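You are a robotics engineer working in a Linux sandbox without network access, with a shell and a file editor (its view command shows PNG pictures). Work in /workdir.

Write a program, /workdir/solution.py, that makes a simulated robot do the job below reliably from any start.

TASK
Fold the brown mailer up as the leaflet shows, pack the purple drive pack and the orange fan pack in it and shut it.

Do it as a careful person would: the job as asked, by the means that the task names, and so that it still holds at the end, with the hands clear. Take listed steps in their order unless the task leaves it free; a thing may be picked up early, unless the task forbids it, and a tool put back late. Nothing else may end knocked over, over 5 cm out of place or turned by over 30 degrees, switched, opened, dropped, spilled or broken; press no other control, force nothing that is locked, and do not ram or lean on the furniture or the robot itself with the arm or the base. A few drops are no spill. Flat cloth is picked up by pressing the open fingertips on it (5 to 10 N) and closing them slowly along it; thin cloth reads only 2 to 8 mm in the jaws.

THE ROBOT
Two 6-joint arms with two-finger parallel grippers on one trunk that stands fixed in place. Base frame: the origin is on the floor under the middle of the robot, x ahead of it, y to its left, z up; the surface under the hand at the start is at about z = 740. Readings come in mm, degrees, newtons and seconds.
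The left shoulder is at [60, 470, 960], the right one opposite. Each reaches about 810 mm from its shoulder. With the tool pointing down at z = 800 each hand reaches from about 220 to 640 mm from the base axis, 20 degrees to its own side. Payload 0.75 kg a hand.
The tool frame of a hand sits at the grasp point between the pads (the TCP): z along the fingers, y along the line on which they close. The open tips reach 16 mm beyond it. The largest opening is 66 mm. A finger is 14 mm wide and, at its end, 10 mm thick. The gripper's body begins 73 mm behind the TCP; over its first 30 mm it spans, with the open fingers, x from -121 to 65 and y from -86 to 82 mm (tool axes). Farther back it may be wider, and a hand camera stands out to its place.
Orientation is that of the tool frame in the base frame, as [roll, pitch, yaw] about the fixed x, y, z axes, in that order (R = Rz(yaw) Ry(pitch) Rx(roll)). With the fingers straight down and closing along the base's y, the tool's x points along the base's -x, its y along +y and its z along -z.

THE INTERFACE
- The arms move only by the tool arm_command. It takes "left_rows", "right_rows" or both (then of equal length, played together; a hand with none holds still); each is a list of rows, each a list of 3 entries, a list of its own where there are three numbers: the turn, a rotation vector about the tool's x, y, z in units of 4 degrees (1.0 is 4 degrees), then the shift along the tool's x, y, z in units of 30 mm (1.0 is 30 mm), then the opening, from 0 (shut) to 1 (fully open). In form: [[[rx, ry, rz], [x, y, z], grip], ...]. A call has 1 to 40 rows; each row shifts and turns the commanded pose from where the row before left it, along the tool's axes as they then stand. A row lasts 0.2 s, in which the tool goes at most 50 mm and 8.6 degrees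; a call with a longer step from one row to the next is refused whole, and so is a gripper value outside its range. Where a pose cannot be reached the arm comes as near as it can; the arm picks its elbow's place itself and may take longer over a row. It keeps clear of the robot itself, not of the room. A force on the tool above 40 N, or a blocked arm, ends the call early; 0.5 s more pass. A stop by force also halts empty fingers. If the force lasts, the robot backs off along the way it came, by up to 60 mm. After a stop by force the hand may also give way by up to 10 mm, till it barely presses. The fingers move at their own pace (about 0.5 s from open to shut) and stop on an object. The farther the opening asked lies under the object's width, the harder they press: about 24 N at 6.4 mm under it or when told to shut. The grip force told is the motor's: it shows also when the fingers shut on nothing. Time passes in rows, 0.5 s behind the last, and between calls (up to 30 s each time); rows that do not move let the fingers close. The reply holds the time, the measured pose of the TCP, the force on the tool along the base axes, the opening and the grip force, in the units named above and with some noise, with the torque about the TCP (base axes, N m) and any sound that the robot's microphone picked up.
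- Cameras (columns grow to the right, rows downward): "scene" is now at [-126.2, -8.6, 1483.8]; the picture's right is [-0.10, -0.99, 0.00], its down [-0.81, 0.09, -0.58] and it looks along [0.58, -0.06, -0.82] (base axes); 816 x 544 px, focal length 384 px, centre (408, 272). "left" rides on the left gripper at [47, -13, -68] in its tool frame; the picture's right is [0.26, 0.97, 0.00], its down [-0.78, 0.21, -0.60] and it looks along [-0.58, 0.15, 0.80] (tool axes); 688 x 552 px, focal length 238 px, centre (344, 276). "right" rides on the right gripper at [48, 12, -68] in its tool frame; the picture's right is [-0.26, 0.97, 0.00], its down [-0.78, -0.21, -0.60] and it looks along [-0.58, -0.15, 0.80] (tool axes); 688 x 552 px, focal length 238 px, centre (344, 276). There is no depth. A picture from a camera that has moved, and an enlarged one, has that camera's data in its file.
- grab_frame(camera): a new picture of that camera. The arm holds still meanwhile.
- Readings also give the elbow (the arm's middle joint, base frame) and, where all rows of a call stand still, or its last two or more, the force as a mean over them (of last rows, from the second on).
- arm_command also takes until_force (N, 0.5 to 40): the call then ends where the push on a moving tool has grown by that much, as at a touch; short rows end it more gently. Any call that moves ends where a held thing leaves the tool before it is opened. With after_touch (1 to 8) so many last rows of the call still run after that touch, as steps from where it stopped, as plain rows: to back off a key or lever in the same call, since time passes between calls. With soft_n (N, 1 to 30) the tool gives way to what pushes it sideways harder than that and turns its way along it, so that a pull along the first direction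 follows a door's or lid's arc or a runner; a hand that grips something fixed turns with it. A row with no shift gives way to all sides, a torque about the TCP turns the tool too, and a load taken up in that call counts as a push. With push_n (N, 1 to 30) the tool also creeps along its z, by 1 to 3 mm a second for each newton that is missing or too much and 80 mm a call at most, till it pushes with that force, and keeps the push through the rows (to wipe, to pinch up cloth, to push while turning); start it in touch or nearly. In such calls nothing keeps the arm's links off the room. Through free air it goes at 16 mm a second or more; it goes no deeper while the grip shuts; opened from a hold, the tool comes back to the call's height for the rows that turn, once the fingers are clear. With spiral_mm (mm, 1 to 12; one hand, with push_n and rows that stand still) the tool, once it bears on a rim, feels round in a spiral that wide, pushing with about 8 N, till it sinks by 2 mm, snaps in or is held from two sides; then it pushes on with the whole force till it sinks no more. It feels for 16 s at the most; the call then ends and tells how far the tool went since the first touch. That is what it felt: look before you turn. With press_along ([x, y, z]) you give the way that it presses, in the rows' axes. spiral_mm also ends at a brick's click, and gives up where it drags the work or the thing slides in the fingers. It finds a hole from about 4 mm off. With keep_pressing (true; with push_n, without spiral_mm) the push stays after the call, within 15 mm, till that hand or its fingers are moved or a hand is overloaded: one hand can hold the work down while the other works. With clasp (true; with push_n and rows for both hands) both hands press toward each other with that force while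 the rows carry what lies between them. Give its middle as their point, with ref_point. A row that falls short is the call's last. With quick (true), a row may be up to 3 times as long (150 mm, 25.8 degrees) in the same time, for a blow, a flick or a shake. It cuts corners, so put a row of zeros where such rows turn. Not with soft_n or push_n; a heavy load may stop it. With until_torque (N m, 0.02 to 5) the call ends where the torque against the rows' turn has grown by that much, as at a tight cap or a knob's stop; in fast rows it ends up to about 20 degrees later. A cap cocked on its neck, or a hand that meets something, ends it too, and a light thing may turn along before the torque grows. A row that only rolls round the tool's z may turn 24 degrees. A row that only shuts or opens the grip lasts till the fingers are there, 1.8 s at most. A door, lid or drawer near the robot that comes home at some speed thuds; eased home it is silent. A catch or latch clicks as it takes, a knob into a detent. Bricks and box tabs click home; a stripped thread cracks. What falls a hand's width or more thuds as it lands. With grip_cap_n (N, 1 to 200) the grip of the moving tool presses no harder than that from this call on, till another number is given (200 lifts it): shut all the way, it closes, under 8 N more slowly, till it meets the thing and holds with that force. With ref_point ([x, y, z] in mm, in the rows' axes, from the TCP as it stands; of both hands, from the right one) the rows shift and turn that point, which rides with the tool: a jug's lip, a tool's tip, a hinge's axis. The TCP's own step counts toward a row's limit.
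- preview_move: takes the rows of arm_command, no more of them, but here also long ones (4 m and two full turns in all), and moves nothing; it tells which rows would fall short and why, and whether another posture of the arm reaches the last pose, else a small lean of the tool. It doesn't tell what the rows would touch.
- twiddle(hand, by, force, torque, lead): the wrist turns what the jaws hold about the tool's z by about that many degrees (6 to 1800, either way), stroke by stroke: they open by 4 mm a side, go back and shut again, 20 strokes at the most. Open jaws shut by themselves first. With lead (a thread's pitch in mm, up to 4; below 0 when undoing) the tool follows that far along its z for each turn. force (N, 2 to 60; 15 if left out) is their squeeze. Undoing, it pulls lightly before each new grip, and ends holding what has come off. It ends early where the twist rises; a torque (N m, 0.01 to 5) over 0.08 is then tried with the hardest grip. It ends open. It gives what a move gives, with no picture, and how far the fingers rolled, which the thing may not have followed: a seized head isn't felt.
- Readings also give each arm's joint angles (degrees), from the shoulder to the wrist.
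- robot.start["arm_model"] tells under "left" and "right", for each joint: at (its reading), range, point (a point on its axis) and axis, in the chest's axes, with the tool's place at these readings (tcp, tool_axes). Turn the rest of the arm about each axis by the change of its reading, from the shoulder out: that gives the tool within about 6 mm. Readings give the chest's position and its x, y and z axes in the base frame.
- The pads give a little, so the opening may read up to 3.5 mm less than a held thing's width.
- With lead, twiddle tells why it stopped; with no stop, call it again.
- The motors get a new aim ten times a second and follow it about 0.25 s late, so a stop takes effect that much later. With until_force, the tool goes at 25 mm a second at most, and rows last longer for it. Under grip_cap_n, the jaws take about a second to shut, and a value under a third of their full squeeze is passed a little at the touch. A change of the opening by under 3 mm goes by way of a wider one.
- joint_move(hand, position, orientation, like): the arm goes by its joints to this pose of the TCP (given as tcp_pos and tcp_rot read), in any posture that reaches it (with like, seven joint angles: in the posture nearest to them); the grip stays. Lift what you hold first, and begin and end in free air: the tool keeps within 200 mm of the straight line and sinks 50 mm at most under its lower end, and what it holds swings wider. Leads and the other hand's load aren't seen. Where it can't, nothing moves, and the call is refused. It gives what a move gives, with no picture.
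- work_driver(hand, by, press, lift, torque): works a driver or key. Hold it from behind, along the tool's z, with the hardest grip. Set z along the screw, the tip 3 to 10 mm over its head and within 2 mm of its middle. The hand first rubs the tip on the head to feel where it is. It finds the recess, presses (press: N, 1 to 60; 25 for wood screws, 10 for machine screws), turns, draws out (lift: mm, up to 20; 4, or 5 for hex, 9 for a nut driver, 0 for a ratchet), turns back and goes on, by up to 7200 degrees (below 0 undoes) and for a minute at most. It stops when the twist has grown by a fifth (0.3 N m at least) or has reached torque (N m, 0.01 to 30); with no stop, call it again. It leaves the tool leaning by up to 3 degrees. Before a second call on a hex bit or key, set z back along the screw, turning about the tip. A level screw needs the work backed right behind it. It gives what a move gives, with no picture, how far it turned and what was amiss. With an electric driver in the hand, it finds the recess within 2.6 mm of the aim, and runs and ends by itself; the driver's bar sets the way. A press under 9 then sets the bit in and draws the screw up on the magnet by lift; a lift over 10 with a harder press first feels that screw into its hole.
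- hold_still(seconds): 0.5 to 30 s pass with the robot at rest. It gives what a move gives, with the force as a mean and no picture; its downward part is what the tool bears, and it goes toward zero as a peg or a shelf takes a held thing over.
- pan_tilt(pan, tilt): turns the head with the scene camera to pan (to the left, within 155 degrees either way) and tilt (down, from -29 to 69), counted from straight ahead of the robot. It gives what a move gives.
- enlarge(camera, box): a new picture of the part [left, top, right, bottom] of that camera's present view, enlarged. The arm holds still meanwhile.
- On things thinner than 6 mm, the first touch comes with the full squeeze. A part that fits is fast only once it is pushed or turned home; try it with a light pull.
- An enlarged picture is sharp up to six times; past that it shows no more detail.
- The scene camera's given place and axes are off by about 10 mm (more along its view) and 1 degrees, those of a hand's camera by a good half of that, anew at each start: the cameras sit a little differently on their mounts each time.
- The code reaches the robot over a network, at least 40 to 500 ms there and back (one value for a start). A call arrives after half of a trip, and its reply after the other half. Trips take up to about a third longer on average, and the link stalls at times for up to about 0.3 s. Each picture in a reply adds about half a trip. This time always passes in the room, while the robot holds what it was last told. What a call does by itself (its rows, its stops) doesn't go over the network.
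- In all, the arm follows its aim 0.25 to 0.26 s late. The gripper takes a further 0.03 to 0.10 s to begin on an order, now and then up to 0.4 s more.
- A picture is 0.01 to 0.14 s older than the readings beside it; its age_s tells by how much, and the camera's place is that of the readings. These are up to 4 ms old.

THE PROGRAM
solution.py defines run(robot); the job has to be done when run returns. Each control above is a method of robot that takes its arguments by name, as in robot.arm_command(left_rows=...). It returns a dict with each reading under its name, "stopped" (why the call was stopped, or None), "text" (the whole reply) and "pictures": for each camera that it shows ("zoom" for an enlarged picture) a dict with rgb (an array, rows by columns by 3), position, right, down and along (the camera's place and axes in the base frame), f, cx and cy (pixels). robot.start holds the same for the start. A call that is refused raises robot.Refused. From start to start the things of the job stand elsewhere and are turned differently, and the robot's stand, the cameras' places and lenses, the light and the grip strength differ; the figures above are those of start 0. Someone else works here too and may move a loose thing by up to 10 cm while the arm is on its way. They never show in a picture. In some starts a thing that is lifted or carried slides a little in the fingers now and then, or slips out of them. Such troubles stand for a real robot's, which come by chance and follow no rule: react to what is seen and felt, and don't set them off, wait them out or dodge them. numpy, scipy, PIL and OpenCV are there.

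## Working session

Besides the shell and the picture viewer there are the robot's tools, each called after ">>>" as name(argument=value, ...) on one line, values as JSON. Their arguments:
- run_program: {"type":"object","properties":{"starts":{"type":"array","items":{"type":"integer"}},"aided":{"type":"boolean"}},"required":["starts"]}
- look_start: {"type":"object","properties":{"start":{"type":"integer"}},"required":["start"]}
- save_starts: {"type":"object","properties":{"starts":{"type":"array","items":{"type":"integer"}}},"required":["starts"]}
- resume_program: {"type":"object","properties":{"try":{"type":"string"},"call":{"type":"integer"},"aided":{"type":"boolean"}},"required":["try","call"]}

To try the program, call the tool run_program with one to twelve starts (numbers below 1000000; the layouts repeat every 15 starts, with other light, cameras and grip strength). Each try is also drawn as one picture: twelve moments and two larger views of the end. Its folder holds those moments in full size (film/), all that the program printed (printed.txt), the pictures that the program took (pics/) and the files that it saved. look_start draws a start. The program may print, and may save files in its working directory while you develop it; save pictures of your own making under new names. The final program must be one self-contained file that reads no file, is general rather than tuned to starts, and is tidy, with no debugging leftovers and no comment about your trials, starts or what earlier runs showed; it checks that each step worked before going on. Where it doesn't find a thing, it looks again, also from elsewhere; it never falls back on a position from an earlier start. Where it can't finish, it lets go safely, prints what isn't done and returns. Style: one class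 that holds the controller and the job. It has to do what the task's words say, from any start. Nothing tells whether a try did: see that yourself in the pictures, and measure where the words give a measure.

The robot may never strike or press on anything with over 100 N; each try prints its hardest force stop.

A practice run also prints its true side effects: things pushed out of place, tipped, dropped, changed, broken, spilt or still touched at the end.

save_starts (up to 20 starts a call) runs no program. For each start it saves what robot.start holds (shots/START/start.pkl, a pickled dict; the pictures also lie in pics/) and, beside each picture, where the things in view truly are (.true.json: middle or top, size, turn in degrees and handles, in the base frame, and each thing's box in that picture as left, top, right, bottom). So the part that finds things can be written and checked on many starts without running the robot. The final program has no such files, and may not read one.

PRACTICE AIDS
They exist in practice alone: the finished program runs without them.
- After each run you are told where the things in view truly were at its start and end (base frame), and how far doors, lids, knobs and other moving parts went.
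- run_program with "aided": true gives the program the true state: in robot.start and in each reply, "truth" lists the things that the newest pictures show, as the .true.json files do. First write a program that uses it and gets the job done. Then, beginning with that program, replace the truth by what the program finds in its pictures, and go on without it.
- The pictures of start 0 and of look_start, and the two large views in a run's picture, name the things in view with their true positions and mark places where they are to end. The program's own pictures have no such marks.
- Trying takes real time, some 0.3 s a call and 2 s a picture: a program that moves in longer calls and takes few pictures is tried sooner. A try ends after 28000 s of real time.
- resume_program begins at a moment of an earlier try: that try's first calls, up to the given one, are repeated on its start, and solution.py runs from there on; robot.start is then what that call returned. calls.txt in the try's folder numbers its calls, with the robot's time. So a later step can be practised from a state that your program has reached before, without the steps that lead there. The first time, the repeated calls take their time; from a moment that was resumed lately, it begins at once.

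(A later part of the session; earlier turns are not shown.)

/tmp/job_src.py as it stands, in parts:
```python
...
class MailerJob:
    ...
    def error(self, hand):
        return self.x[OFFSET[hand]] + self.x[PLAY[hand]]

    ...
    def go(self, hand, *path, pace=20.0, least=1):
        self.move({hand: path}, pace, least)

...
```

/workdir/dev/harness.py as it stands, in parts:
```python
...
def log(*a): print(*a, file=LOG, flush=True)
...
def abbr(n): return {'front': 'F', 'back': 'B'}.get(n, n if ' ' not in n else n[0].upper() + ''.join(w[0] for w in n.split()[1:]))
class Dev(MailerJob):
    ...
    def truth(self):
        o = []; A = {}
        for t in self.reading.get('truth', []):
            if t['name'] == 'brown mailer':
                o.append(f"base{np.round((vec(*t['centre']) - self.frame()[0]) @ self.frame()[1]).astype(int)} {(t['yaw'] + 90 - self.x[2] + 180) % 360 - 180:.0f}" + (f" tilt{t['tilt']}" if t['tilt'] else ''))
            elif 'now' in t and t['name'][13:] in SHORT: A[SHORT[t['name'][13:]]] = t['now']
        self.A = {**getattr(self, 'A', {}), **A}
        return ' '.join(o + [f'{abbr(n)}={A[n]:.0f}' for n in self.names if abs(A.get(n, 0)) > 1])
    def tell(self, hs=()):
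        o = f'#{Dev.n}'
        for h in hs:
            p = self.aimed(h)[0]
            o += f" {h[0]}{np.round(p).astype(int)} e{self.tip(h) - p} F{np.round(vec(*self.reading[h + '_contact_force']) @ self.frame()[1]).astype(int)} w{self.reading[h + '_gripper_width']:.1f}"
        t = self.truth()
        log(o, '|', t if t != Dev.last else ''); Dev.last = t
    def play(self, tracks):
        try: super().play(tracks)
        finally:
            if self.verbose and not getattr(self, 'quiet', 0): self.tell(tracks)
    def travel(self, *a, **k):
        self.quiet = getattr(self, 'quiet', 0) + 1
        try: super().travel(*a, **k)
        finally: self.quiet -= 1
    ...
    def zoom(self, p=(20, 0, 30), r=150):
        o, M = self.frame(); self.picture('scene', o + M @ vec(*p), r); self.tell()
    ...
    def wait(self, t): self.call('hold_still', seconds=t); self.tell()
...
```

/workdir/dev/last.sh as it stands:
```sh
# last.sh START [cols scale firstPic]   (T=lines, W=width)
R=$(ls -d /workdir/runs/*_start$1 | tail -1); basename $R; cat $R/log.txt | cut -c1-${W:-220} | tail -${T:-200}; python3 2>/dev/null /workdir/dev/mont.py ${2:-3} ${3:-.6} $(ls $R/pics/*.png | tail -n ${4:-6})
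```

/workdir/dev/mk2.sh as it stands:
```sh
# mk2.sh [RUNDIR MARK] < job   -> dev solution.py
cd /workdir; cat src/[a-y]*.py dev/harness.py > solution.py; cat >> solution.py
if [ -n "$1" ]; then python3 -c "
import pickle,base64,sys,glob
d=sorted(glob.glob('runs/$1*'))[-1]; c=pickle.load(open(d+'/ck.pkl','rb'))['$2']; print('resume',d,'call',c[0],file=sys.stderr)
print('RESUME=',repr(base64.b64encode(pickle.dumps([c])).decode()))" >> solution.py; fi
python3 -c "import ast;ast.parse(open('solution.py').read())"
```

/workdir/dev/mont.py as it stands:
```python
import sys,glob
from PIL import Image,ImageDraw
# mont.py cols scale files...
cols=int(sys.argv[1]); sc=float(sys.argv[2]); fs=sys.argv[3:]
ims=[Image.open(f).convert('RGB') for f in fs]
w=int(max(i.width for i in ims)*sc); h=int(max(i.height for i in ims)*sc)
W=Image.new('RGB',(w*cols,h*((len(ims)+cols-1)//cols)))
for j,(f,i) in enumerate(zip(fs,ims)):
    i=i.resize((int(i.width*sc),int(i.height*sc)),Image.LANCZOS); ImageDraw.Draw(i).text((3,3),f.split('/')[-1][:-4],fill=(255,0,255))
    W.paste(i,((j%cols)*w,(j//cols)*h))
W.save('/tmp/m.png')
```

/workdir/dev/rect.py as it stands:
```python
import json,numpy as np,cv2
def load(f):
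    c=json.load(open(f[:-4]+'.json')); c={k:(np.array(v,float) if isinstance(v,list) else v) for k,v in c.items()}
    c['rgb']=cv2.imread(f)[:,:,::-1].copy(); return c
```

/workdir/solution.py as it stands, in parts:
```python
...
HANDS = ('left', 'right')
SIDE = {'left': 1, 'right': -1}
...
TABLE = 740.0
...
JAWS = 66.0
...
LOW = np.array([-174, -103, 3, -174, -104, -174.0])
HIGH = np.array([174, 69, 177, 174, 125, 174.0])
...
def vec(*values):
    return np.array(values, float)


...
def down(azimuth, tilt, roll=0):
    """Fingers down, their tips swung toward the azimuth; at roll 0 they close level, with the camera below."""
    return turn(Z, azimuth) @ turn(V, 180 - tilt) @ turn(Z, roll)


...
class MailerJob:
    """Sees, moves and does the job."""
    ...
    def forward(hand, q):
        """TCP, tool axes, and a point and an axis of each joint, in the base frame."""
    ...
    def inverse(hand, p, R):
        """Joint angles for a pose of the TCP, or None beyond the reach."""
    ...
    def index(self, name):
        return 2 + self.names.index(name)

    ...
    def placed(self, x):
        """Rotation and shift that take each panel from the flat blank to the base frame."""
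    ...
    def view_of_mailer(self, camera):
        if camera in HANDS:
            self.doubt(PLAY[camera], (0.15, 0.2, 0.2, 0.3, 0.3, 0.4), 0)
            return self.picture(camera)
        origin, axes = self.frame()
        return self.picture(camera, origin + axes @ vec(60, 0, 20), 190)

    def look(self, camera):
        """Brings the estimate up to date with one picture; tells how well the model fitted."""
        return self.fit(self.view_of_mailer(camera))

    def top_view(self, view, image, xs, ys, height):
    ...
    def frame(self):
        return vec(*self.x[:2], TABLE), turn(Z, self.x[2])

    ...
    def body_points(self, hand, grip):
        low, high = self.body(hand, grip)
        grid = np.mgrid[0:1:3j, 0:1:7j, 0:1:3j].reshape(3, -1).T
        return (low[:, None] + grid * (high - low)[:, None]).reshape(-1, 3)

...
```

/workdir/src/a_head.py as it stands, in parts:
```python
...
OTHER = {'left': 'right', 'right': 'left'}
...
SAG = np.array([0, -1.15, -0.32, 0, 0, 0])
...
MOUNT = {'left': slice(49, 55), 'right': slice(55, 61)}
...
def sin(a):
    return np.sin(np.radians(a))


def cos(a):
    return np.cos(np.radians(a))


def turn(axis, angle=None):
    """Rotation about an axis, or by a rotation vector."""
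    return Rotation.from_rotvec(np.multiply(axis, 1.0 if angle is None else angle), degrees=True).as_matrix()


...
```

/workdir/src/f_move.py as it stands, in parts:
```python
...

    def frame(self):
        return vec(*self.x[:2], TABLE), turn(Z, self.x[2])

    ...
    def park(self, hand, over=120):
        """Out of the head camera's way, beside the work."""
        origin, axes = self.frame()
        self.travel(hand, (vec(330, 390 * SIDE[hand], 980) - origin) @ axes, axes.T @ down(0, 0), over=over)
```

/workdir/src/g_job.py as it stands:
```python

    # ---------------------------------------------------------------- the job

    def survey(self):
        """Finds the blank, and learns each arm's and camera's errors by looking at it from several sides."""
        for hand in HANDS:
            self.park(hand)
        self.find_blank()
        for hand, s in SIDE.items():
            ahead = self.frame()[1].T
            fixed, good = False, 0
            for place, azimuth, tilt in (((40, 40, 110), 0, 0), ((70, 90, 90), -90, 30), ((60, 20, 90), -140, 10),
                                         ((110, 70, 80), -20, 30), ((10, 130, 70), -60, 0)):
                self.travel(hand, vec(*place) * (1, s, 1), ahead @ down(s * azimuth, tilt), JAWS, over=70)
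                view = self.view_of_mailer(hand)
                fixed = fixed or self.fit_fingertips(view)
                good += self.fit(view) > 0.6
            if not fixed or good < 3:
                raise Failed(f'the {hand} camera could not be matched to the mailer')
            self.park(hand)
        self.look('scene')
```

>>> run_program(starts=[8,4,10], aided=true)

```text
start 8: the program ran to its end; ended at 25 s after 9 calls; force stops 0; side effects: none; picture: runs/022_start8/film.png
truly, at the start (base frame, mm): brown mailer middle [330.0, -57.0, 741.0], turned -92.0 degrees; purple drive pack middle [498.0, 160.0, 748.0], turned 42.0 degrees; brown mailer inside top [334.0, -57.0, 742.0], turned -92.0 degrees; orange fan pack middle [293.0, -331.0, 748.0], turned 34.0 degrees; black adapter pack middle [422.0, -272.0, 748.0], turned -108.0 degrees; brown mailer right back ear middle [401.0, -174.0, 741.0], turned to 0.0 degrees (shut 90.0, open 0.0); brown mailer right inner wall middle [324.0, -241.0, 741.0], turned to -0.0 degrees (shut 90.0, open 0.0); brown mailer right wall top middle [325.0, -211.0, 741.0], turned to -0.0 degrees (shut 90.0, open 0.0); brown mailer right lid wing middle [479.0, -171.0, 741.0], turned to 0.0 degrees (shut 90.0, open 0.0); brown mailer right outer wall middle [326.0, -181.0, 741.0], turned to -0.0 degrees (shut 90.0, open 0.0); brown mailer left wall top middle [336.0, 97.0, 741.0], turned to -0.0 degrees (shut 90.0, open 0.0); blue processor pack middle [379.0, -420.0, 748.0], turned -99.0 degrees; brown mailer left inner wall middle [337.0, 127.0, 741.0], turned to -0.0 degrees (shut 90.0, open 0.0); brown mailer left outer wall middle [335.0, 67.0, 741.0], turned to -0.0 degrees (shut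 90.0, open 0.0); brown mailer left back ear middle [409.0, 54.0, 741.0], turned to 0.0 degrees (shut 90.0, open 0.0); brown mailer left front ear middle [260.0, 60.0, 741.0], turned to -0.0 degrees (shut 90.0, open 0.0)
truly, at the end (base frame, mm): brown mailer middle [330.0, -57.0, 741.0], turned -92.0 degrees; purple drive pack middle [498.0, 160.0, 748.0], turned 42.0 degrees; brown mailer inside top [334.0, -57.0, 742.0], turned -92.0 degrees; orange fan pack middle [293.0, -331.0, 748.0], turned 34.0 degrees; brown mailer left back ear middle [409.0, 54.0, 741.0], turned to 0.0 degrees (shut 90.0, open 0.0); brown mailer left outer wall middle [335.0, 67.0, 741.0], turned to -0.0 degrees (shut 90.0, open 0.0); brown mailer left lid wing middle [487.0, 45.0, 741.0], turned to 0.0 degrees (shut 90.0, open 0.0); brown mailer left wall top middle [336.0, 97.0, 741.0], turned to -0.0 degrees (shut 90.0, open 0.0); brown mailer back wall middle [407.0, -60.0, 741.0], turned to -0.0 degrees (shut 90.0, open 0.0); brown mailer left inner wall middle [337.0, 127.0, 741.0], turned to -0.0 degrees (shut 90.0, open 0.0); brown mailer lid middle [482.0, -63.0, 741.0], turned to -0.0 degrees (shut 90.0, open 0.0); brown mailer left front ear middle [260.0, 60.0, 741.0], turned to -0.0 degrees (shut 90.0, open 0.0); brown mailer front wall middle [254.0, -54.0, 741.0], turned to 0.0 degrees (shut 90.0, open 0.0); brown mailer tuck flap middle [554.0, -66.0, 741.0], turned to -0.0 degrees (shut 90.0, open 0.0); green memory pack middle [352.0, 250.0, 748.0], turned 5.0 degrees; brown mailer right back ear middle [401.0, -174.0, 741.0], turned to 0.0 degrees (shut 90.0, open 0.0)
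truly, parts that move: brown mailer right back ear turns from 90 (shut) to 0 (open) degrees: 0 at the start, 0 to 0 on the way, 0 at the end; brown mailer right inner wall turns from 90 (shut) to 0 (open) degrees: -0 at the start, -0 to -0 on the way, -0 at the end; brown mailer right wall top turns from 90 (shut) to 0 (open) degrees: -0 at the start, -0 to -0 on the way, -0 at the end; brown mailer right lid wing turns from 90 (shut) to 0 (open) degrees: 0 at the start, 0 to 0 on the way, 0 at the end; brown mailer right outer wall turns from 90 (shut) to 0 (open) degrees: -0 at the start, -0 to -0 on the way, -0 at the end; brown mailer left wall top turns from 90 (shut) to 0 (open) degrees: -0 at the start, -0 to -0 on the way, -0 at the end; brown mailer left inner wall turns from 90 (shut) to 0 (open) degrees: -0 at the start, -0 to -0 on the way, -0 at the end; brown mailer left outer wall turns from 90 (shut) to 0 (open) degrees: -0 at the start, -0 to -0 on the way, -0 at the end
FAILED the left hand cannot reach [60. 20. 90.]

start 4: the program ran to its end; ended at 65 s after 21 calls; force stops 0; side effects: none; picture: runs/022_start4/film.png
truly, at the start (base frame, mm): brown mailer middle [321.0, 50.0, 741.0], turned -59.0 degrees; purple drive pack middle [455.0, 234.0, 750.0], turned -167.0 degrees; brown mailer inside top [324.0, 52.0, 742.0], turned -59.0 degrees; orange fan pack middle [280.0, -191.0, 748.0], turned 160.0 degrees; brown mailer left lid wing middle [397.0, 221.0, 741.0], turned to -0.0 degrees (shut 90.0, open 0.0); brown mailer left back ear middle [327.0, 187.0, 741.0], turned to 0.0 degrees (shut 90.0, open 0.0); brown mailer right front ear middle [315.0, -86.0, 741.0], turned to -0.0 degrees (shut 90.0, open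 0.0); brown mailer back wall middle [387.0, 89.0, 741.0], turned to -0.0 degrees (shut 90.0, open 0.0); brown mailer right outer wall middle [384.0, -56.0, 741.0], turned to -0.0 degrees (shut 90.0, open 0.0); brown mailer lid middle [451.0, 128.0, 741.0], turned to -0.0 degrees (shut 90.0, open 0.0); brown mailer right wall top middle [399.0, -82.0, 741.0], turned to -0.0 degrees (shut 90.0, open 0.0); brown mailer right inner wall middle [415.0, -108.0, 741.0], turned to -0.0 degrees (shut 90.0, open 0.0); brown mailer left outer wall middle [257.0, 157.0, 741.0], turned to 0.0 degrees (shut 90.0, open 0.0); brown mailer left wall top middle [242.0, 183.0, 741.0], turned to -0.0 degrees (shut 90.0, open 0.0); brown mailer tuck flap middle [514.0, 165.0, 741.0], turned to -0.0 degrees (shut 90.0, open 0.0); brown mailer left inner wall middle [227.0, 209.0, 741.0], turned to -0.0 degrees (shut 90.0, open 0.0)
truly, at the end (base frame, mm): brown mailer middle [321.0, 50.0, 741.0], turned -59.0 degrees; purple drive pack middle [455.0, 234.0, 750.0], turned -167.0 degrees; brown mailer inside top [324.0, 52.0, 742.0], turned -59.0 degrees; orange fan pack middle [280.0, -191.0, 748.0], turned 160.0 degrees; brown mailer right back ear middle [443.0, -10.0, 741.0], turned to 0.0 degrees (shut 90.0, open 0.0); brown mailer right outer wall middle [384.0, -56.0, 741.0], turned to -0.0 degrees (shut 90.0, open 0.0); brown mailer right wall top middle [399.0, -82.0, 741.0], turned to -0.0 degrees (shut 90.0, open 0.0); brown mailer right lid wing middle [507.0, 35.0, 741.0], turned to 0.0 degrees (shut 90.0, open 0.0); brown mailer back wall middle [387.0, 89.0, 741.0], turned to -0.0 degrees (shut 90.0, open 0.0); brown mailer right inner wall middle [415.0, -108.0, 741.0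], turned to -0.0 degrees (shut 90.0, open 0.0); brown mailer lid middle [451.0, 128.0, 741.0], turned to -0.0 degrees (shut 90.0, open 0.0); brown mailer right front ear middle [315.0, -86.0, 741.0], turned to -0.0 degrees (shut 90.0, open 0.0); black adapter pack middle [539.0, -122.0, 748.0], turned -115.0 degrees; brown mailer front wall middle [255.0, 12.0, 741.0], turned to 0.0 degrees (shut 90.0, open 0.0); brown mailer tuck flap middle [514.0, 165.0, 741.0], turned to -0.0 degrees (shut 90.0, open 0.0); brown mailer left back ear middle [327.0, 187.0, 741.0], turned to 0.0 degrees (shut 90.0, open 0.0)
truly, parts that move: brown mailer left lid wing turns from 90 (shut) to 0 (open) degrees: -0 at the start, -0 to -0 on the way, -0 at the end; brown mailer left back ear turns from 90 (shut) to 0 (open) degrees: 0 at the start, 0 to 0 on the way, 0 at the end; brown mailer right front ear turns from 90 (shut) to 0 (open) degrees: -0 at the start, -0 to -0 on the way, -0 at the end; brown mailer back wall turns from 90 (shut) to 0 (open) degrees: -0 at the start, -0 to -0 on the way, -0 at the end; brown mailer right outer wall turns from 90 (shut) to 0 (open) degrees: -0 at the start, -0 to -0 on the way, -0 at the end; brown mailer lid turns from 90 (shut) to 0 (open) degrees: -0 at the start, -0 to -0 on the way, -0 at the end; brown mailer right wall top turns from 90 (shut) to 0 (open) degrees: -0 at the start, -0 to -0 on the way, -0 at the end; brown mailer right inner wall turns from 90 (shut) to 0 (open) degrees: -0 at the start, -0 to -0 on the way, -0 at the end
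FAILED the right hand cannot reach [ 60. -20.  90.]

start 10: the program ran to its end; ended at 66 s after 21 calls; force stops 0; side effects: none; picture: runs/022_start10/film.png
truly, at the start (base frame, mm): brown mailer middle [392.0, 6.0, 741.0], turned -96.0 degrees; purple drive pack middle [620.0, 278.0, 748.0], turned 66.0 degrees; brown mailer inside top [396.0, 6.0, 742.0], turned -96.0 degrees; orange fan pack middle [399.0, -386.0, 748.0], turned 79.0 degrees; brown mailer right front ear middle [306.0, -100.0, 741.0], turned to -0.0 degrees (shut 90.0, open 0.0); brown mailer right wall top middle [376.0, -147.0, 741.0], turned to -0.0 degrees (shut 90.0, open 0.0); brown mailer right inner wall middle [373.0, -177.0, 741.0], turned to -0.0 degrees (shut 90.0, open 0.0); brown mailer right outer wall middle [379.0, -117.0, 741.0], turned to -0.0 degrees (shut 90.0, open 0.0); brown mailer right back ear middle [455.0, -115.0, 741.0], turned to 0.0 degrees (shut 90.0, open 0.0); brown mailer front wall middle [316.0, 14.0, 741.0], turned to 0.0 degrees (shut 90.0, open 0.0); brown mailer back wall middle [468.0, -2.0, 741.0], turned to -0.0 degrees (shut 90.0, open 0.0); brown mailer right lid wing middle [533.0, -117.0, 741.0], turned to 0.0 degrees (shut 90.0, open 0.0); brown mailer lid middle [543.0, -10.0, 741.0], turned to -0.0 degrees (shut 90.0, open 0.0); brown mailer left front ear middle [330.0, 128.0, 741.0], turned to -0.0 degrees (shut 90.0, open 0.0); brown mailer left outer wall middle [405.0, 130.0, 741.0], turned to -0.0 degrees (shut 90.0, open 0.0); black adapter pack middle [603.0, -237.0, 748.0], turned -55.0 degrees
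truly, at the end (base frame, mm): brown mailer middle [392.0, 6.0, 741.0], turned -96.0 degrees; purple drive pack middle [620.0, 278.0, 748.0], turned 66.0 degrees; brown mailer inside top [396.0, 6.0, 742.0], turned -96.0 degrees; orange fan pack middle [399.0, -386.0, 748.0], turned 79.0 degrees; brown mailer right back ear middle [455.0, -115.0, 741.0], turned to 0.0 degrees (shut 90.0, open 0.0); brown mailer right outer wall middle [379.0, -117.0, 741.0], turned to -0.0 degrees (shut 90.0, open 0.0); brown mailer right lid wing middle [533.0, -117.0, 741.0], turned to 0.0 degrees (shut 90.0, open 0.0); brown mailer right wall top middle [376.0, -147.0, 741.0], turned to -0.0 degrees (shut 90.0, open 0.0); brown mailer back wall middle [468.0, -2.0, 741.0], turned to -0.0 degrees (shut 90.0, open 0.0); brown mailer right inner wall middle [373.0, -177.0, 741.0], turned to -0.0 degrees (shut 90.0, open 0.0); brown mailer lid middle [543.0, -10.0, 741.0], turned to -0.0 degrees (shut 90.0, open 0.0); brown mailer right front ear middle [306.0, -100.0, 741.0], turned to -0.0 degrees (shut 90.0, open 0.0); brown mailer front wall middle [316.0, 14.0, 741.0], turned to 0.0 degrees (shut 90.0, open 0.0); brown mailer tuck flap middle [615.0, -17.0, 741.0], turned to -0.0 degrees (shut 90.0, open 0.0); black adapter pack middle [603.0, -237.0, 748.0], turned -55.0 degrees; brown mailer left back ear middle [479.0, 112.0, 741.0], turned to 0.0 degrees (shut 90.0, open 0.0)
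truly, parts that move: brown mailer right front ear turns from 90 (shut) to 0 (open) degrees: -0 at the start, -0 to -0 on the way, -0 at the end; brown mailer right wall top turns from 90 (shut) to 0 (open) degrees: -0 at the start, -0 to -0 on the way, -0 at the end; brown mailer right inner wall turns from 90 (shut) to 0 (open) degrees: -0 at the start, -0 to -0 on the way, -0 at the end; brown mailer right outer wall turns from 90 (shut) to 0 (open) degrees: -0 at the start, -0 to -0 on the way, -0 at the end; brown mailer right back ear turns from 90 (shut) to 0 (open) degrees: 0 at the start, 0 to 0 on the way, 0 at the end; brown mailer front wall turns from 90 (shut) to 0 (open) degrees: 0 at the start, 0 to 0 on the way, 0 at the end; brown mailer back wall turns from 90 (shut) to 0 (open) degrees: -0 at the start, -0 to -0 on the way, -0 at the end; brown mailer right lid wing turns from 90 (shut) to 0 (open) degrees: 0 at the start, 0 to 0 on the way, 0 at the end
FAILED the right hand cannot reach [ 60. -20.  90.]
```

```bash
cd /workdir
cat > dev/dry.py <<'E'
"""dry.py [x,y,yaw ...]: run solution.py's job on a kinematic mock."""
import sys,os,pickle,io
os.makedirs('/tmp/dry',exist_ok=True); os.chdir('/tmp/dry')
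src=open('/workdir/solution.py').read(); exec(compile(src,'solution.py','exec'))
S=pickle.load(open('/workdir/shots/8/start.pkl','rb'))
DRY=True
class Mock(Dev):
    def call(s,name,**a):
        Dev.n+=1; s.rows+=len(a.get('left_rows') or a.get('right_rows') or []); return {'stopped':None,'text':''}
    def joints(s,h): return s.aim[h] if h in s.aim else MailerJob.joints(s,h)
    def look(s,c,*a,**k): return 1.
    def view_of_mailer(s,c): return None
    def fit(s,v,commit=True): return 1.
    def fit_fingertips(s,v): return True
    def find_blank(s): pass
    def picture(s,*a): pass
    def tell(s,hs=()): pass
    def cheat(s): pass
    def measure(s,*a,**k): return True
    def mark(s,n): s.stage=n
    def note(s,k,v,w):
        k=(s.stage,k)
        if v<s.worst.get(k,(1e9,))[0]: s.worst[k]=(v,w)
    def clearance(s,j,g):
        c=MailerJob.clearance(s,j,g); s.note('hands',c-10,s.line()); return 99
    def line(s):
        f=sys._getframe(); L=[]
        while f:
            if f.f_code.co_filename=='solution.py' and f.f_code.co_name not in('play','move','go','travel'): L.append(f.f_lineno)
            f=f.f_back
        return L[:2]
    def play(s,tracks):
        Rs,ts=s.placed(s.x)
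        for h,t in tracks.items():
            for q,g,F in t:
                p,R=s.forward(h,q)[:2]; X=s.body_points(h,g)@R.T+p; B=X[:6*63]
                s.note(h[0]+' platform',np.maximum(X[:,0]-180,X[:,2]-833).min()-8,s.line()); s.note(h[0]+' table',B[:,2].min()-TABLE-20,s.line())
                s.note(h[0]+' elbow',q[2]-18,s.line()); s.note(h[0]+' wrist',q[4]-12,s.line()); s.note(h[0]+' limit',min((q-LOW)[[0,1,3,5]].min(),(HIGH-q).min())-5,s.line())
                for k,(n,l) in enumerate(s.hulls):
                    Y=(B-ts[k])@Rs[k]; d=np.maximum((Y[:,:2]@n.T-l).max(1),np.abs(Y[:,2]-1)-1); i=d.argmin(); s.note(h[0]+' '+['rail','motor','D405','arm','cube','wrist'][i//63]+'/'+abbr(s.names[k]),d[i]-6,s.line())
        MailerJob.play(s,tracks)
for P in ([tuple(map(float,a.split(','))) for a in sys.argv[1:]] or [(315,50,0),(330,-57,0),(390,0,0),(335,105,0)]):
    j=Mock(type('R',(),dict(start=S))); j.worst={}; j.stage=''; j.rows=0; j.x[:3]=P; j.A={}
    if 'RESUME' in globals() and len(sys.argv)==1:
        d=pickle.loads(base64.b64decode(RESUME))[0][1]; j.__dict__.update(d); P=j.x[:3].round()
    else:
        for h in HANDS: j.aim[h]=j.inverse(h,vec(330,390*SIDE[h],996),down(0,0))
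    try: job(j); e=''
    except Failed as x: e=f'FAILED {x} {[f.lineno for f in traceback.extract_tb(x.__traceback__) if f.filename=="solution.py" and f.name not in("play","move","go","travel")]}'
    print(P,f'{j.rows/5:.0f}s',e,'; '.join(f'{k[0]}:{k[1]} {v:.0f} {w}' for k,(v,w) in j.worst.items() if v<0))
    if 'RESUME' in globals() and len(sys.argv)==1: break
E
python3 - <<'E'
p='/workdir/src/g_job.py'; s=open(p).read()
a=s.index("            ahead = "); b=s.index("                view = self.view")
s=s[:a]+"""            origin, axes = self.frame()
            fixed, good = False, 0
            for place, azimuth, tilt, roll in (((10, 80, 110), -30, 10, 0), ((50, 80, 90), -90, 30, 0), ((20, 70, 90), -60, 20, 120),
                                               ((90, 80, 80), -20, 35, 0), ((0, 140, 70), -60, 0, 0)):
                place = (vec(*place) * (1, s, 1) + (0, origin[1] * -0.3, 0)) @ axes
                self.travel(hand, place, axes.T @ down(s * azimuth, tilt, s * roll), JAWS, over=70)
"""+s[b:]
open(p,'w').write(s)
E
bash dev/mk2.sh <<'E'
def job(j):
    j.survey(); j.mark('survey')
E
python3 dev/dry.py $(python3 -c "
import sys; sys.path.insert(0,'dev')
from lay import truth
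for s in range(15):
    t=truth(s)['brown mailer']; print(f\"{t['centre'][0]},{t['centre'][1]},{t['yaw']+90}\")" | tee dev/layouts.txt)
```

```text
(398.0, 115.0, 30.0) 57s  
(330.0, -18.0, 14.0) 59s  
(334.0, 105.0, -10.0) 58s  
(366.0, -50.0, -3.0) 58s  
(321.0, 50.0, 31.0) 59s  
(344.0, 103.0, -23.0) 57s  
(340.0, 0.0, -16.0) 57s  
(402.0, -7.0, -34.0) 56s  
(330.0, -57.0, -2.0) 58s  
(379.0, 54.0, -22.0) 57s  
(392.0, 6.0, -6.0) 57s  
(353.0, -73.0, 28.0) 57s  
(324.0, 5.0, 10.0) 58s  
(289.0, -82.0, -14.0) 60s  
(291.0, 47.0, -36.0) 59s  
```

```bash
cd /workdir; cat > src/h_fold.py <<'E'

    # ---------------------------------------------------------------- folding

    def set_down(self, hand, place, R, force, grip=0, surface=2, over=120):
        """Puts the fingertips on the card or the table and leaves them pressing there."""
        p = vec(*place[:2], surface + 7 * abs(R[2, 0]) + (grip / 2 + 10) * abs(R[2, 1]))
        self.travel(hand, p + 25 * Z, R, grip, over)
        self.look(hand)
        self.go(hand, (p + 10 * Z, R), (p + 1.5 * Z,), pace=5)
        self.go(hand, (p, None, None, -force * Z), least=3)

    def pry(self, hand, hinge, out, radius, upright, tilt):
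        """Raises a flat panel by pressing a fingertip on its edge and following that edge up and inward.

        Returns a function that gives the pose whose leading corner is at an angle and a distance from the hinge.
        """
        lead = 7 * abs(out @ upright[:, 0]) + 10 * abs(out @ upright[:, 1])
        drop = 7 * abs(upright[2, 0]) + 10 * abs(upright[2, 1])

        def pose(angle, distance, lean=tilt, push=0.0):
            swing = turn(np.cross(Z, out), lean)
            corner = vec(*hinge, 0) + distance * (out * cos(angle) + Z * sin(angle))
            return corner + swing @ (lead * out + drop * Z), swing @ upright, None, -push * out

        p, R = pose(0, radius + 4, -6)[:2]
        self.set_down(hand, p, R, 4, surface=0, over=90)
        self.go(hand, (*pose(0, radius - 2, -6)[:3], -5 * out - 3 * Z), pace=1.5)
        self.go(hand, *[pose(a, radius - 2, -6, 5 * cos(a)) for a in (7, 14, 21, 28, 35)], pace=3)
        self.go(hand, pose(45, radius - 2, tilt / 2, 3), pose(55, radius - 6, tilt, 2), pace=3)
        return pose

    def raise_front(self, hand):
        s = SIDE[hand]
        self.set_down(OTHER[hand], (35, 0), down(90 * s, 40, 180), 15)
        pose = self.pry(hand, (-48.5, 22 * s), -U, 55.8, down(-180 * s, 0), 10)
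        self.go(hand, pose(68, 44), pose(90, 40), pace=4)
        self.go(hand, *[pose(a, 40) for a in (105, 120, 135, 145)], pace=5)
        self.call('hold_still', seconds=20)
        self.go(hand, *[pose(a, 40) for a in (130, 110, 90, 70)], pace=8)
E
bash dev/mk2.sh <<'E'
def job(j):
    j.survey(); j.mark('survey')
    j.raise_front('right'); j.wait(1); j.zoom(); j.mark('front')
E
python3 dev/dry.py
```

```text
(315, 50, 0) 92s  survey:l table -6 [651, 675]; survey:r platform -10 [651, 667]; survey:hands -10 [678, 764]
(330, -57, 0) 92s  survey:l table -6 [651, 675]; survey:hands -10 [678, 764]
(390, 0, 0) 90s  survey:l table -6 [651, 675]; survey:hands -10 [678, 764]
(335, 105, 0) 93s  survey:l table -6 [651, 675]; survey:r limit -2 [678, 764]; survey:hands -10 [678, 764]
```

```bash
cd /workdir; sed -i 's/down(90 \* s, 40, 180), 15)/down(90 * s, 45), 15)/; s/(35, 0), down/(38, 5 * s), down/; s/(-48.5, 22 \* s)/(-48.5, 24 * s)/' src/h_fold.py
sed -i 's/\[(315,50,0),(330,-57,0),(390,0,0),(335,105,0)\]/[(330,50,0),(330,-57,0),(390,0,0),(335,105,0)]/' dev/dry.py
bash dev/mk2.sh <<'E'
def job(j):
    j.survey(); j.mark('survey')
    j.raise_front('right'); j.wait(1); j.zoom(); j.mark('front')
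E
python3 dev/dry.py
```

```text
(330, 50, 0) 93s  survey:hands -3 [678, 764]
(330, -57, 0) 93s  survey:hands -3 [678, 764]
(390, 0, 0) 91s  survey:hands -3 [678, 764]
(335, 105, 0) 94s  survey:r limit -1 [678, 764]; survey:hands -3 [678, 764]
```

```bash
cd /workdir; bash dev/mk2.sh <<'E'
def job(j):
    j.survey(); j.mark('survey')
    for h in HANDS: log(h,'off',j.error(h),'mount',j.x[MOUNT[h]])
    j.raise_front('right'); j.wait(1); j.zoom(); j.mark('front')
    j.travel('right',(-15,-122,25),down(90,25),over=80); j.zoom()
    for u,v in((-45,-122),(-55,-122),(-65,-118),(-72,-110),(-78,-100)):
        j.go('right',((u,v,25),),pace=5); j.zoom((0,-60,30),110)
    j.wait(10)
    j.go('right',((-60,-150,25),)); j.zoom((0,-60,30),110)
E
python3 dev/dry.py
```

```text
(330, 50, 0) 107s  survey:hands -3 [678, 765]; front:r platform -7 [768]; front:hands -2 [766]
(330, -57, 0) 105s  survey:hands -3 [678, 765]; front:r platform -7 [768]; front:hands -4 [766]
(390, 0, 0) 104s  survey:hands -3 [678, 765]; front:hands -2 [766]
(335, 105, 0) 108s  survey:r limit -1 [678, 765]; survey:hands -3 [678, 765]; front:r platform -7 [768]; front:hands -0 [766]
```

>>> run_program(starts=[8,10], aided=true)

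```text
start 8: the program ran to its end; ended at 175 s after 65 calls; force stops 0; side effects: return box is still touched; picture: runs/023_start8/film.png
truly, at the start (base frame, mm): brown mailer middle [330.0, -57.0, 741.0], turned -92.0 degrees; purple drive pack middle [498.0, 160.0, 748.0], turned 42.0 degrees; brown mailer inside top [334.0, -57.0, 742.0], turned -92.0 degrees; orange fan pack middle [293.0, -331.0, 748.0], turned 34.0 degrees; black adapter pack middle [422.0, -272.0, 748.0], turned -108.0 degrees; brown mailer right back ear middle [401.0, -174.0, 741.0], turned to 0.0 degrees (shut 90.0, open 0.0); brown mailer right inner wall middle [324.0, -241.0, 741.0], turned to -0.0 degrees (shut 90.0, open 0.0); brown mailer right wall top middle [325.0, -211.0, 741.0], turned to -0.0 degrees (shut 90.0, open 0.0); brown mailer right lid wing middle [479.0, -171.0, 741.0], turned to 0.0 degrees (shut 90.0, open 0.0); brown mailer right outer wall middle [326.0, -181.0, 741.0], turned to -0.0 degrees (shut 90.0, open 0.0); brown mailer left wall top middle [336.0, 97.0, 741.0], turned to -0.0 degrees (shut 90.0, open 0.0); blue processor pack middle [379.0, -420.0, 748.0], turned -99.0 degrees; brown mailer left inner wall middle [337.0, 127.0, 741.0], turned to -0.0 degrees (shut 90.0, open 0.0); brown mailer left outer wall middle [335.0, 67.0, 741.0], turned to -0.0 degrees (shut 90.0, open 0.0); brown mailer left back ear middle [409.0, 54.0, 741.0], turned to 0.0 degrees (shut 90.0, open 0.0); brown mailer left front ear middle [260.0, 60.0, 741.0], turned to -0.0 degrees (shut 90.0, open 0.0)
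truly, at the end (base frame, mm): brown mailer middle [330.0, -57.0, 741.0], turned -92.0 degrees; purple drive pack middle [498.0, 160.0, 748.0], turned 42.0 degrees; brown mailer inside top [334.0, -57.0, 742.0], turned -92.0 degrees; orange fan pack middle [293.0, -331.0, 748.0], turned 34.0 degrees; brown mailer back wall middle [407.0, -60.0, 741.0], turned to 0.0 degrees (shut 90.0, open 0.0); brown mailer right front ear middle [251.0, -168.0, 741.0], turned to -0.0 degrees (shut 90.0, open 0.0); brown mailer right wall top middle [324.0, -211.0, 741.0], turned to -0.0 degrees (shut 90.0, open 0.0); brown mailer right inner wall middle [323.0, -241.0, 741.0], turned to -0.0 degrees (shut 90.0, open 0.0); brown mailer right outer wall middle [326.0, -181.0, 741.0], turned to 0.0 degrees (shut 90.0, open 0.0); brown mailer lid middle [482.0, -63.0, 741.0], turned to -0.0 degrees (shut 90.0, open 0.0); brown mailer left back ear middle [409.0, 55.0, 741.0], turned to 0.0 degrees (shut 90.0, open 0.0); brown mailer front wall middle [254.0, -54.0, 741.0], turned to -0.0 degrees (shut 90.0, open 0.0); brown mailer left outer wall middle [335.0, 67.0, 741.0], turned to 0.0 degrees (shut 90.0, open 0.0); brown mailer right back ear middle [401.0, -174.0, 741.0], turned to 0.0 degrees (shut 90.0, open 0.0); brown mailer left lid wing middle [487.0, 45.0, 741.0], turned to 0.0 degrees (shut 90.0, open 0.0); brown mailer left wall top middle [336.0, 97.0, 741.0], turned to -0.0 degrees (shut 90.0, open 0.0)
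truly, parts that move: brown mailer right back ear turns from 90 (shut) to 0 (open) degrees: 0 at the start, 0 to 0 on the way, 0 at the end; brown mailer right inner wall turns from 90 (shut) to 0 (open) degrees: -0 at the start, -0 to -0 on the way, -0 at the end; brown mailer right wall top turns from 90 (shut) to 0 (open) degrees: -0 at the start, -0 to -0 on the way, -0 at the end; brown mailer right lid wing turns from 90 (shut) to 0 (open) degrees: 0 at the start, 0 to 0 on the way, 0 at the end; brown mailer right outer wall turns from 90 (shut) to 0 (open) degrees: -0 at the start, -0 to -0 on the way, 0 at the end; brown mailer left wall top turns from 90 (shut) to 0 (open) degrees: -0 at the start, -0 to -0 on the way, -0 at the end; brown mailer left inner wall turns from 90 (shut) to 0 (open) degrees: -0 at the start, -0 to -0 on the way, -0 at the end; brown mailer left outer wall turns from 90 (shut) to 0 (open) degrees: -0 at the start, -0 to -0 on the way, 0 at the end

start 10: the program ran to its end; ended at 178 s after 65 calls; force stops 0; side effects: return box is still touched; picture: runs/023_start10/film.png
truly, at the start (base frame, mm): brown mailer middle [392.0, 6.0, 741.0], turned -96.0 degrees; purple drive pack middle [620.0, 278.0, 748.0], turned 66.0 degrees; brown mailer inside top [396.0, 6.0, 742.0], turned -96.0 degrees; orange fan pack middle [399.0, -386.0, 748.0], turned 79.0 degrees; brown mailer right front ear middle [306.0, -100.0, 741.0], turned to -0.0 degrees (shut 90.0, open 0.0); brown mailer right wall top middle [376.0, -147.0, 741.0], turned to -0.0 degrees (shut 90.0, open 0.0); brown mailer right inner wall middle [373.0, -177.0, 741.0], turned to -0.0 degrees (shut 90.0, open 0.0); brown mailer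 right outer wall middle [379.0, -117.0, 741.0], turned to -0.0 degrees (shut 90.0, open 0.0); brown mailer right back ear middle [455.0, -115.0, 741.0], turned to 0.0 degrees (shut 90.0, open 0.0); brown mailer front wall middle [316.0, 14.0, 741.0], turned to 0.0 degrees (shut 90.0, open 0.0); brown mailer back wall middle [468.0, -2.0, 741.0], turned to -0.0 degrees (shut 90.0, open 0.0); brown mailer right lid wing middle [533.0, -117.0, 741.0], turned to 0.0 degrees (shut 90.0, open 0.0); brown mailer lid middle [543.0, -10.0, 741.0], turned to -0.0 degrees (shut 90.0, open 0.0); brown mailer left front ear middle [330.0, 128.0, 741.0], turned to -0.0 degrees (shut 90.0, open 0.0); brown mailer left outer wall middle [405.0, 130.0, 741.0], turned to -0.0 degrees (shut 90.0, open 0.0); black adapter pack middle [603.0, -237.0, 748.0], turned -55.0 degrees
truly, at the end (base frame, mm): brown mailer middle [392.0, 6.0, 741.0], turned -96.0 degrees; purple drive pack middle [620.0, 278.0, 748.0], turned 66.0 degrees; brown mailer inside top [396.0, 6.0, 742.0], turned -96.0 degrees; orange fan pack middle [399.0, -386.0, 748.0], turned 79.0 degrees; brown mailer back wall middle [469.0, -2.0, 741.0], turned to 0.0 degrees (shut 90.0, open 0.0); brown mailer right front ear middle [306.0, -100.0, 741.0], turned to -0.0 degrees (shut 90.0, open 0.0); brown mailer right wall top middle [376.0, -147.0, 741.0], turned to -0.0 degrees (shut 90.0, open 0.0); brown mailer right outer wall middle [380.0, -117.0, 741.0], turned to 0.0 degrees (shut 90.0, open 0.0); brown mailer right inner wall middle [373.0, -177.0, 741.0], turned to -0.0 degrees (shut 90.0, open 0.0); brown mailer left back ear middle [479.0, 112.0, 741.0], turned to 0.0 degrees (shut 90.0, open 0.0); brown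 mailer lid middle [543.0, -9.0, 741.0], turned to -0.0 degrees (shut 90.0, open 0.0); brown mailer front wall middle [317.0, 14.0, 741.0], turned to -0.0 degrees (shut 90.0, open 0.0); brown mailer left outer wall middle [405.0, 130.0, 741.0], turned to 0.0 degrees (shut 90.0, open 0.0); brown mailer right back ear middle [455.0, -115.0, 741.0], turned to 0.0 degrees (shut 90.0, open 0.0); brown mailer left wall top middle [408.0, 160.0, 741.0], turned to -0.0 degrees (shut 90.0, open 0.0); brown mailer left front ear middle [330.0, 128.0, 741.0], turned to -0.0 degrees (shut 90.0, open 0.0)
truly, parts that move: brown mailer right front ear turns from 90 (shut) to 0 (open) degrees: -0 at the start, -0 to -0 on the way, -0 at the end; brown mailer right wall top turns from 90 (shut) to 0 (open) degrees: -0 at the start, -0 to -0 on the way, -0 at the end; brown mailer right inner wall turns from 90 (shut) to 0 (open) degrees: -0 at the start, -0 to -0 on the way, -0 at the end; brown mailer right outer wall turns from 90 (shut) to 0 (open) degrees: -0 at the start, -0 to -0 on the way, 0 at the end; brown mailer right back ear turns from 90 (shut) to 0 (open) degrees: 0 at the start, 0 to 0 on the way, 0 at the end; brown mailer front wall turns from 90 (shut) to 0 (open) degrees: 0 at the start, 0 to 0 on the way, -0 at the end; brown mailer back wall turns from 90 (shut) to 0 (open) degrees: -0 at the start, -0 to -0 on the way, 0 at the end; brown mailer right lid wing turns from 90 (shut) to 0 (open) degrees: 0 at the start, 0 to 0 on the way, -0 at the end
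```

```bash
cd /workdir; bash dev/last.sh 10; bash dev/last.sh 8
```

```text
023_start10
#3 v0 scene 0.87 pose[407.6   5.3  -6. ] d[-8.4 -3.7  0. ] | base[-16  -1   1] -0 
#4 v1 scene 0.91 pose[404.7   5.1  -6. ] d[-2.9 -0.2 -0. ] | base[-13   0   1] -0 
#6 v2 left 0.88 pose[400.   13.   -5.5] d[-4.7  8.   0.5] | base[-7 -8  1] -1 
#8 v3 left 0.86 pose[398.5  13.9  -5.2] d[-1.5  0.9  0.3] | base[-6 -8  1] -1 
#10 v4 left 0.88 pose[397.4  16.   -5.2] d[-1.2  2.1  0. ] | base[ -4 -10   1] -1 
#12 v5 left 0.86 pose[398.1  16.2  -5.2] d[ 0.7  0.1 -0. ] | base[ -5 -11   1] -1 
#14 v6 left 0.89 pose[398.1  16.3  -5.3] d[ 0.1  0.1 -0. ] | base[ -5 -11   1] -1 
#18 v7 right 0.89 pose[394.4  12.8  -5.7] d[-3.7 -3.5 -0.4] | base[-2 -7  1] -0 
#20 v8 right 0.86 pose[393.9  12.5  -5.7] d[-0.5 -0.3 -0.1] | base[-1 -7  1] -0 
#22 v9 right 0.88 pose[392.3  11.4  -5.9] d[-1.6 -1.1 -0.2] | base[ 0 -5  1] -0 
#24 v10 right 0.88 pose[392.6  11.4  -5.9] d[0.3 0.  0. ] | base[ 0 -5  1] -0 
#26 v11 right 0.88 pose[392.8  11.3  -5.9] d[ 0.2 -0.2  0. ] | base[ 0 -5  1] -0 
#29 v12 scene 0.92 pose[392.8  11.2  -5.9] d[-0. -0.  0.] | base[ 0 -5  1] -0 
== survey call 29 t=79
left off [ 0.9  0.3 -0.4 -3.7  1.   0.3] mount [-2.7  0.8 -0.2 -0.5 -0.1 -0.2]
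right off [-0.3 -0.  -0.7  2.8  0.   1.3] mount [ 5.6 -1.4  8.3 -0.3 -0.2  0.5]
#32 v13 left 0.77 pose[392.7  11.4  -5.9] d[-0.1  0.2 -0. ] | base[ 0 -5  1] -0 
#33 l[38 -5  8] e[4.1 2.7 0. ] F[ 2 -1  1] w0.0 | base[ 1 -6  1] -0
#34 l[38 -5  7] e[3.9 2.5 0.8] F[ 3 -3 20] w0.0 | 
#37 v14 right 0.84 pose[392.8  11.3  -5.8] d[ 0.1 -0.1  0. ] | base[ 1 -5  1] -0 
#38 r[-115  -24    2] e[ 2.2  6.5 10.1] F[ 0  1 -1] w0.1 | 
#39 r[-115  -24    1] e[3.2 0.6 0.8] F[ 0 -2  0] w0.1 | 
#40 r[-109  -24    1] e[9.9 1.2 4.6] F[0 0 1] w0.1 | 
#41 r[-100  -24   32] e[10.3  2.9  5.2] F[ 2  2 -1] w0.1 | 
#42 r[-84 -24  40] e[5.1 1.9 5.1] F[-1 -3 -1] w0.1 | 
#43 r[-55 -24  39] e[3.2 4.8 9.8] F[0 2 0] w0.1 | 
   clearance 6.9 at 43
#44 r[-23 -24  22] e[3.1 6.7 9.4] F[1 4 0] w0.1 | base[ 0 -5  1] -0
#46 r[-69 -24  36] e[2.7 1.8 2.6] F[ 0  1 -1] w0.1 | 
#47 | 
#48 | 
== front call 48 t=147
#52 | 
#53 r[ -45 -122   25] e[3.1 5.2 8.1] F[ 1  0 -1] w0.1 | 
#54 | 
#55 r[ -55 -122   25] e[4.  4.4 8.1] F[0 0 0] w0.1 | 
#56 | 
#57 r[ -65 -118   25] e[3.4 4.3 6.6] F[ 1  1 -1] w0.1 | 
#58 | 
#59 r[ -72 -110   25] e[4.6 5.7 8.6] F[2 1 0] w0.1 | 
#60 | 
#61 r[ -78 -100   25] e[5.6 5.  8.5] F[ 1  0 -1] w0.1 | 
#62 | 
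#63 | 
#64 r[ -60 -150   25] e[3.3 6.6 8.2] F[0 2 0] w0.1 | 
#65 | 
023_start8
#3 v0 scene 0.93 pose[324.9 -57.7  -2.3] d[1.9 2.3 0.7] | base[5 1 1] 0 
#4 v1 scene 0.91 pose[324.9 -56.8  -2.3] d[ 0.   0.8 -0. ] | base[5 0 1] 0 
#6 v2 left 0.91 pose[329.2 -59.3  -2.5] d[ 4.4 -2.5 -0.2] | base[1 2 1] 0 
#8 v3 left 0.86 pose[329.4 -59.9  -2.5] d[ 0.2 -0.5 -0.1] | base[0 3 1] 1 
#10 v4 left 0.86 pose[326.7 -58.6  -2.2] d[-2.7  1.2  0.3] | base[3 2 1] 0 
#12 v5 left 0.89 pose[326.3 -58.3  -2. ] d[-0.4  0.3  0.2] | base[4 1 1] 0 
#14 v6 left 0.92 pose[326.8 -57.7  -2.1] d[ 0.5  0.6 -0.1] | base[3 1 1] 0 
#18 v7 right 0.90 pose[331.9 -56.2  -1.6] d[5.1 1.5 0.5] | base[-2 -1  1] -0 
#20 v8 right 0.88 pose[332.8 -55.9  -1.5] d[0.9 0.2 0.1] | base[-3 -1  1] -1 
#22 v9 right 0.87 pose[331.  -56.6  -1.7] d[-1.7 -0.7 -0.2] | base[-1  0  1] -0 
#24 v10 right 0.90 pose[331.8 -56.4  -1.6] d[0.8 0.2 0.1] | base[-2 -1  1] -0 
#26 v11 right 0.88 pose[332.1 -56.6  -1.5] d[ 0.2 -0.1  0. ] | base[-2  0  1] -0 
#29 v12 scene 0.91 pose[332.1 -56.6  -1.5] d[0. 0. 0.] | base[-2  0  1] -0 
== survey call 29 t=79
left off [ 0.  -0.7  0.3  0.6  0.1  0.4] mount [10.1 -1.6 16.4 -0.1  0.4 -0.1]
right off [ 1.3  0.1 -0.1 -2.  -1.5 -0.2] mount [ 6.5 -2.5 -1.5 -0.5 -0.8  0.3]
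#32 v13 left 0.74 pose[332.  -56.4  -1.5] d[-0.1  0.1  0. ] | base[-2 -1  1] -0 
#33 l[38 -5  8] e[ 3.5 -5.4 11.5] F[1 0 0] w0.0 | 
#34 l[38 -5  7] e[1.4 0.2 0.8] F[-1  1 10] w0.0 | 
#37 v14 right 0.79 pose[332.  -56.4  -1.5] d[ 0.   0.1 -0. ] | base[-2 -1  1] -0 
#38 r[-115  -24    2] e[3.  2.1 4.3] F[-1 -2  0] w0.0 | 
#39 r[-115  -24    1] e[3.1 0.2 1.7] F[-1 -1  0] w0.0 | 
#40 r[-109  -24    1] e[10.   1.6  3.9] F[ 1  1 -1] w0.0 | 
#41 r[-100  -24   32] e[10.3  2.9  7.3] F[ 0  1 -1] w0.0 | 
#42 r[-84 -24  40] e[4.7 2.1 6.8] F[ 0 -1  0] w0.0 | 
#43 r[-55 -24  39] e[3.1 3.7 8.3] F[1 2 0] w0.0 | 
   clearance 6.8 at 43
#44 r[-23 -24  22] e[3.  4.  7.9] F[ 0  0 -1] w0.0 | 
#46 r[-69 -24  36] e[3.9 2.7 5.8] F[ 0  0 -1] w0.0 | 
#47 | 
#48 | 
== front call 48 t=146
#52 | 
#53 r[ -45 -122   25] e[4.5 4.6 9.1] F[1 2 0] w0.0 | 
#54 | 
#55 r[ -55 -122   25] e[4.4 4.7 9.6] F[ 0 -1  0] w0.0 | 
#56 | 
#57 r[ -65 -118   25] e[5.2 3.4 7.8] F[0 1 0] w0.0 | 
#58 | 
#59 r[ -72 -110   25] e[4.5 3.9 7.1] F[-1  0 -1] w0.0 | 
#60 | 
#61 r[ -78 -100   25] e[5.3 4.7 7.9] F[0 0 0] w0.0 | 
#62 | 
#63 | 
#64 r[ -60 -150   25] e[5.9 4.9 9.9] F[1 0 1] w0.0 | 
#65 | 
```

```bash
cd /workdir; python3 - <<'E'
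p='/workdir/src/f_move.py'; s=open(p).read()
s=s.replace('''    def frame(self):''','''    def settle(self, hand):
        """A move by the joints on the spot, in free air: after it the commanded pose is known exactly."""
        q = self.aim[hand] + SAG
        p, R = self.sent[hand] = self.forward(hand, q)[:2]
        self.call('joint_move', hand=hand, position=list(p), like=list(np.insert(q, 2, 0)),
                  orientation=list(Rotation.from_matrix(R).as_euler('xyz', degrees=True)))

    def frame(self):''')
open(p,'w').write(s)
p='/workdir/src/g_job.py'; s=open(p).read()
s=s.replace('''            self.park(hand)
        self.find_blank()''','''            self.park(hand)
            self.settle(hand)
        self.find_blank()''')
open(p,'w').write(s)
E
bash dev/mk2.sh <<'E'
def job(j):
    j.survey(); j.mark('survey')
    j.raise_front('right'); j.wait(1); j.zoom(); j.mark('front')
    j.travel('right',(-15,-122,25),down(90,25),over=80); j.zoom()
    for u,v in((-45,-122),(-55,-122),(-65,-118),(-72,-110),(-78,-100)):
        j.go('right',((u,v,25),),pace=5); j.zoom((0,-60,30),110)
    j.wait(10)
    j.go('right',((-60,-150,25),)); j.zoom((0,-60,30),110)
E
sed -i "s/            if self.verbose and not getattr(self, 'quiet', 0): self.tell(tracks)/            if self.verbose and not getattr(self, 'quiet', 0): self.tell(tracks)/" dev/harness.py
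python3 - <<'E'
p='/workdir/dev/harness.py'; s=open(p).read()
s=s.replace("        log(o, '|', t if t != Dev.last else ''); Dev.last = t","        if hs or t != Dev.last: log(o, '|', t if t != Dev.last else '')\n        Dev.last = t")
open(p,'w').write(s)
E
```

```text
(no output)
```

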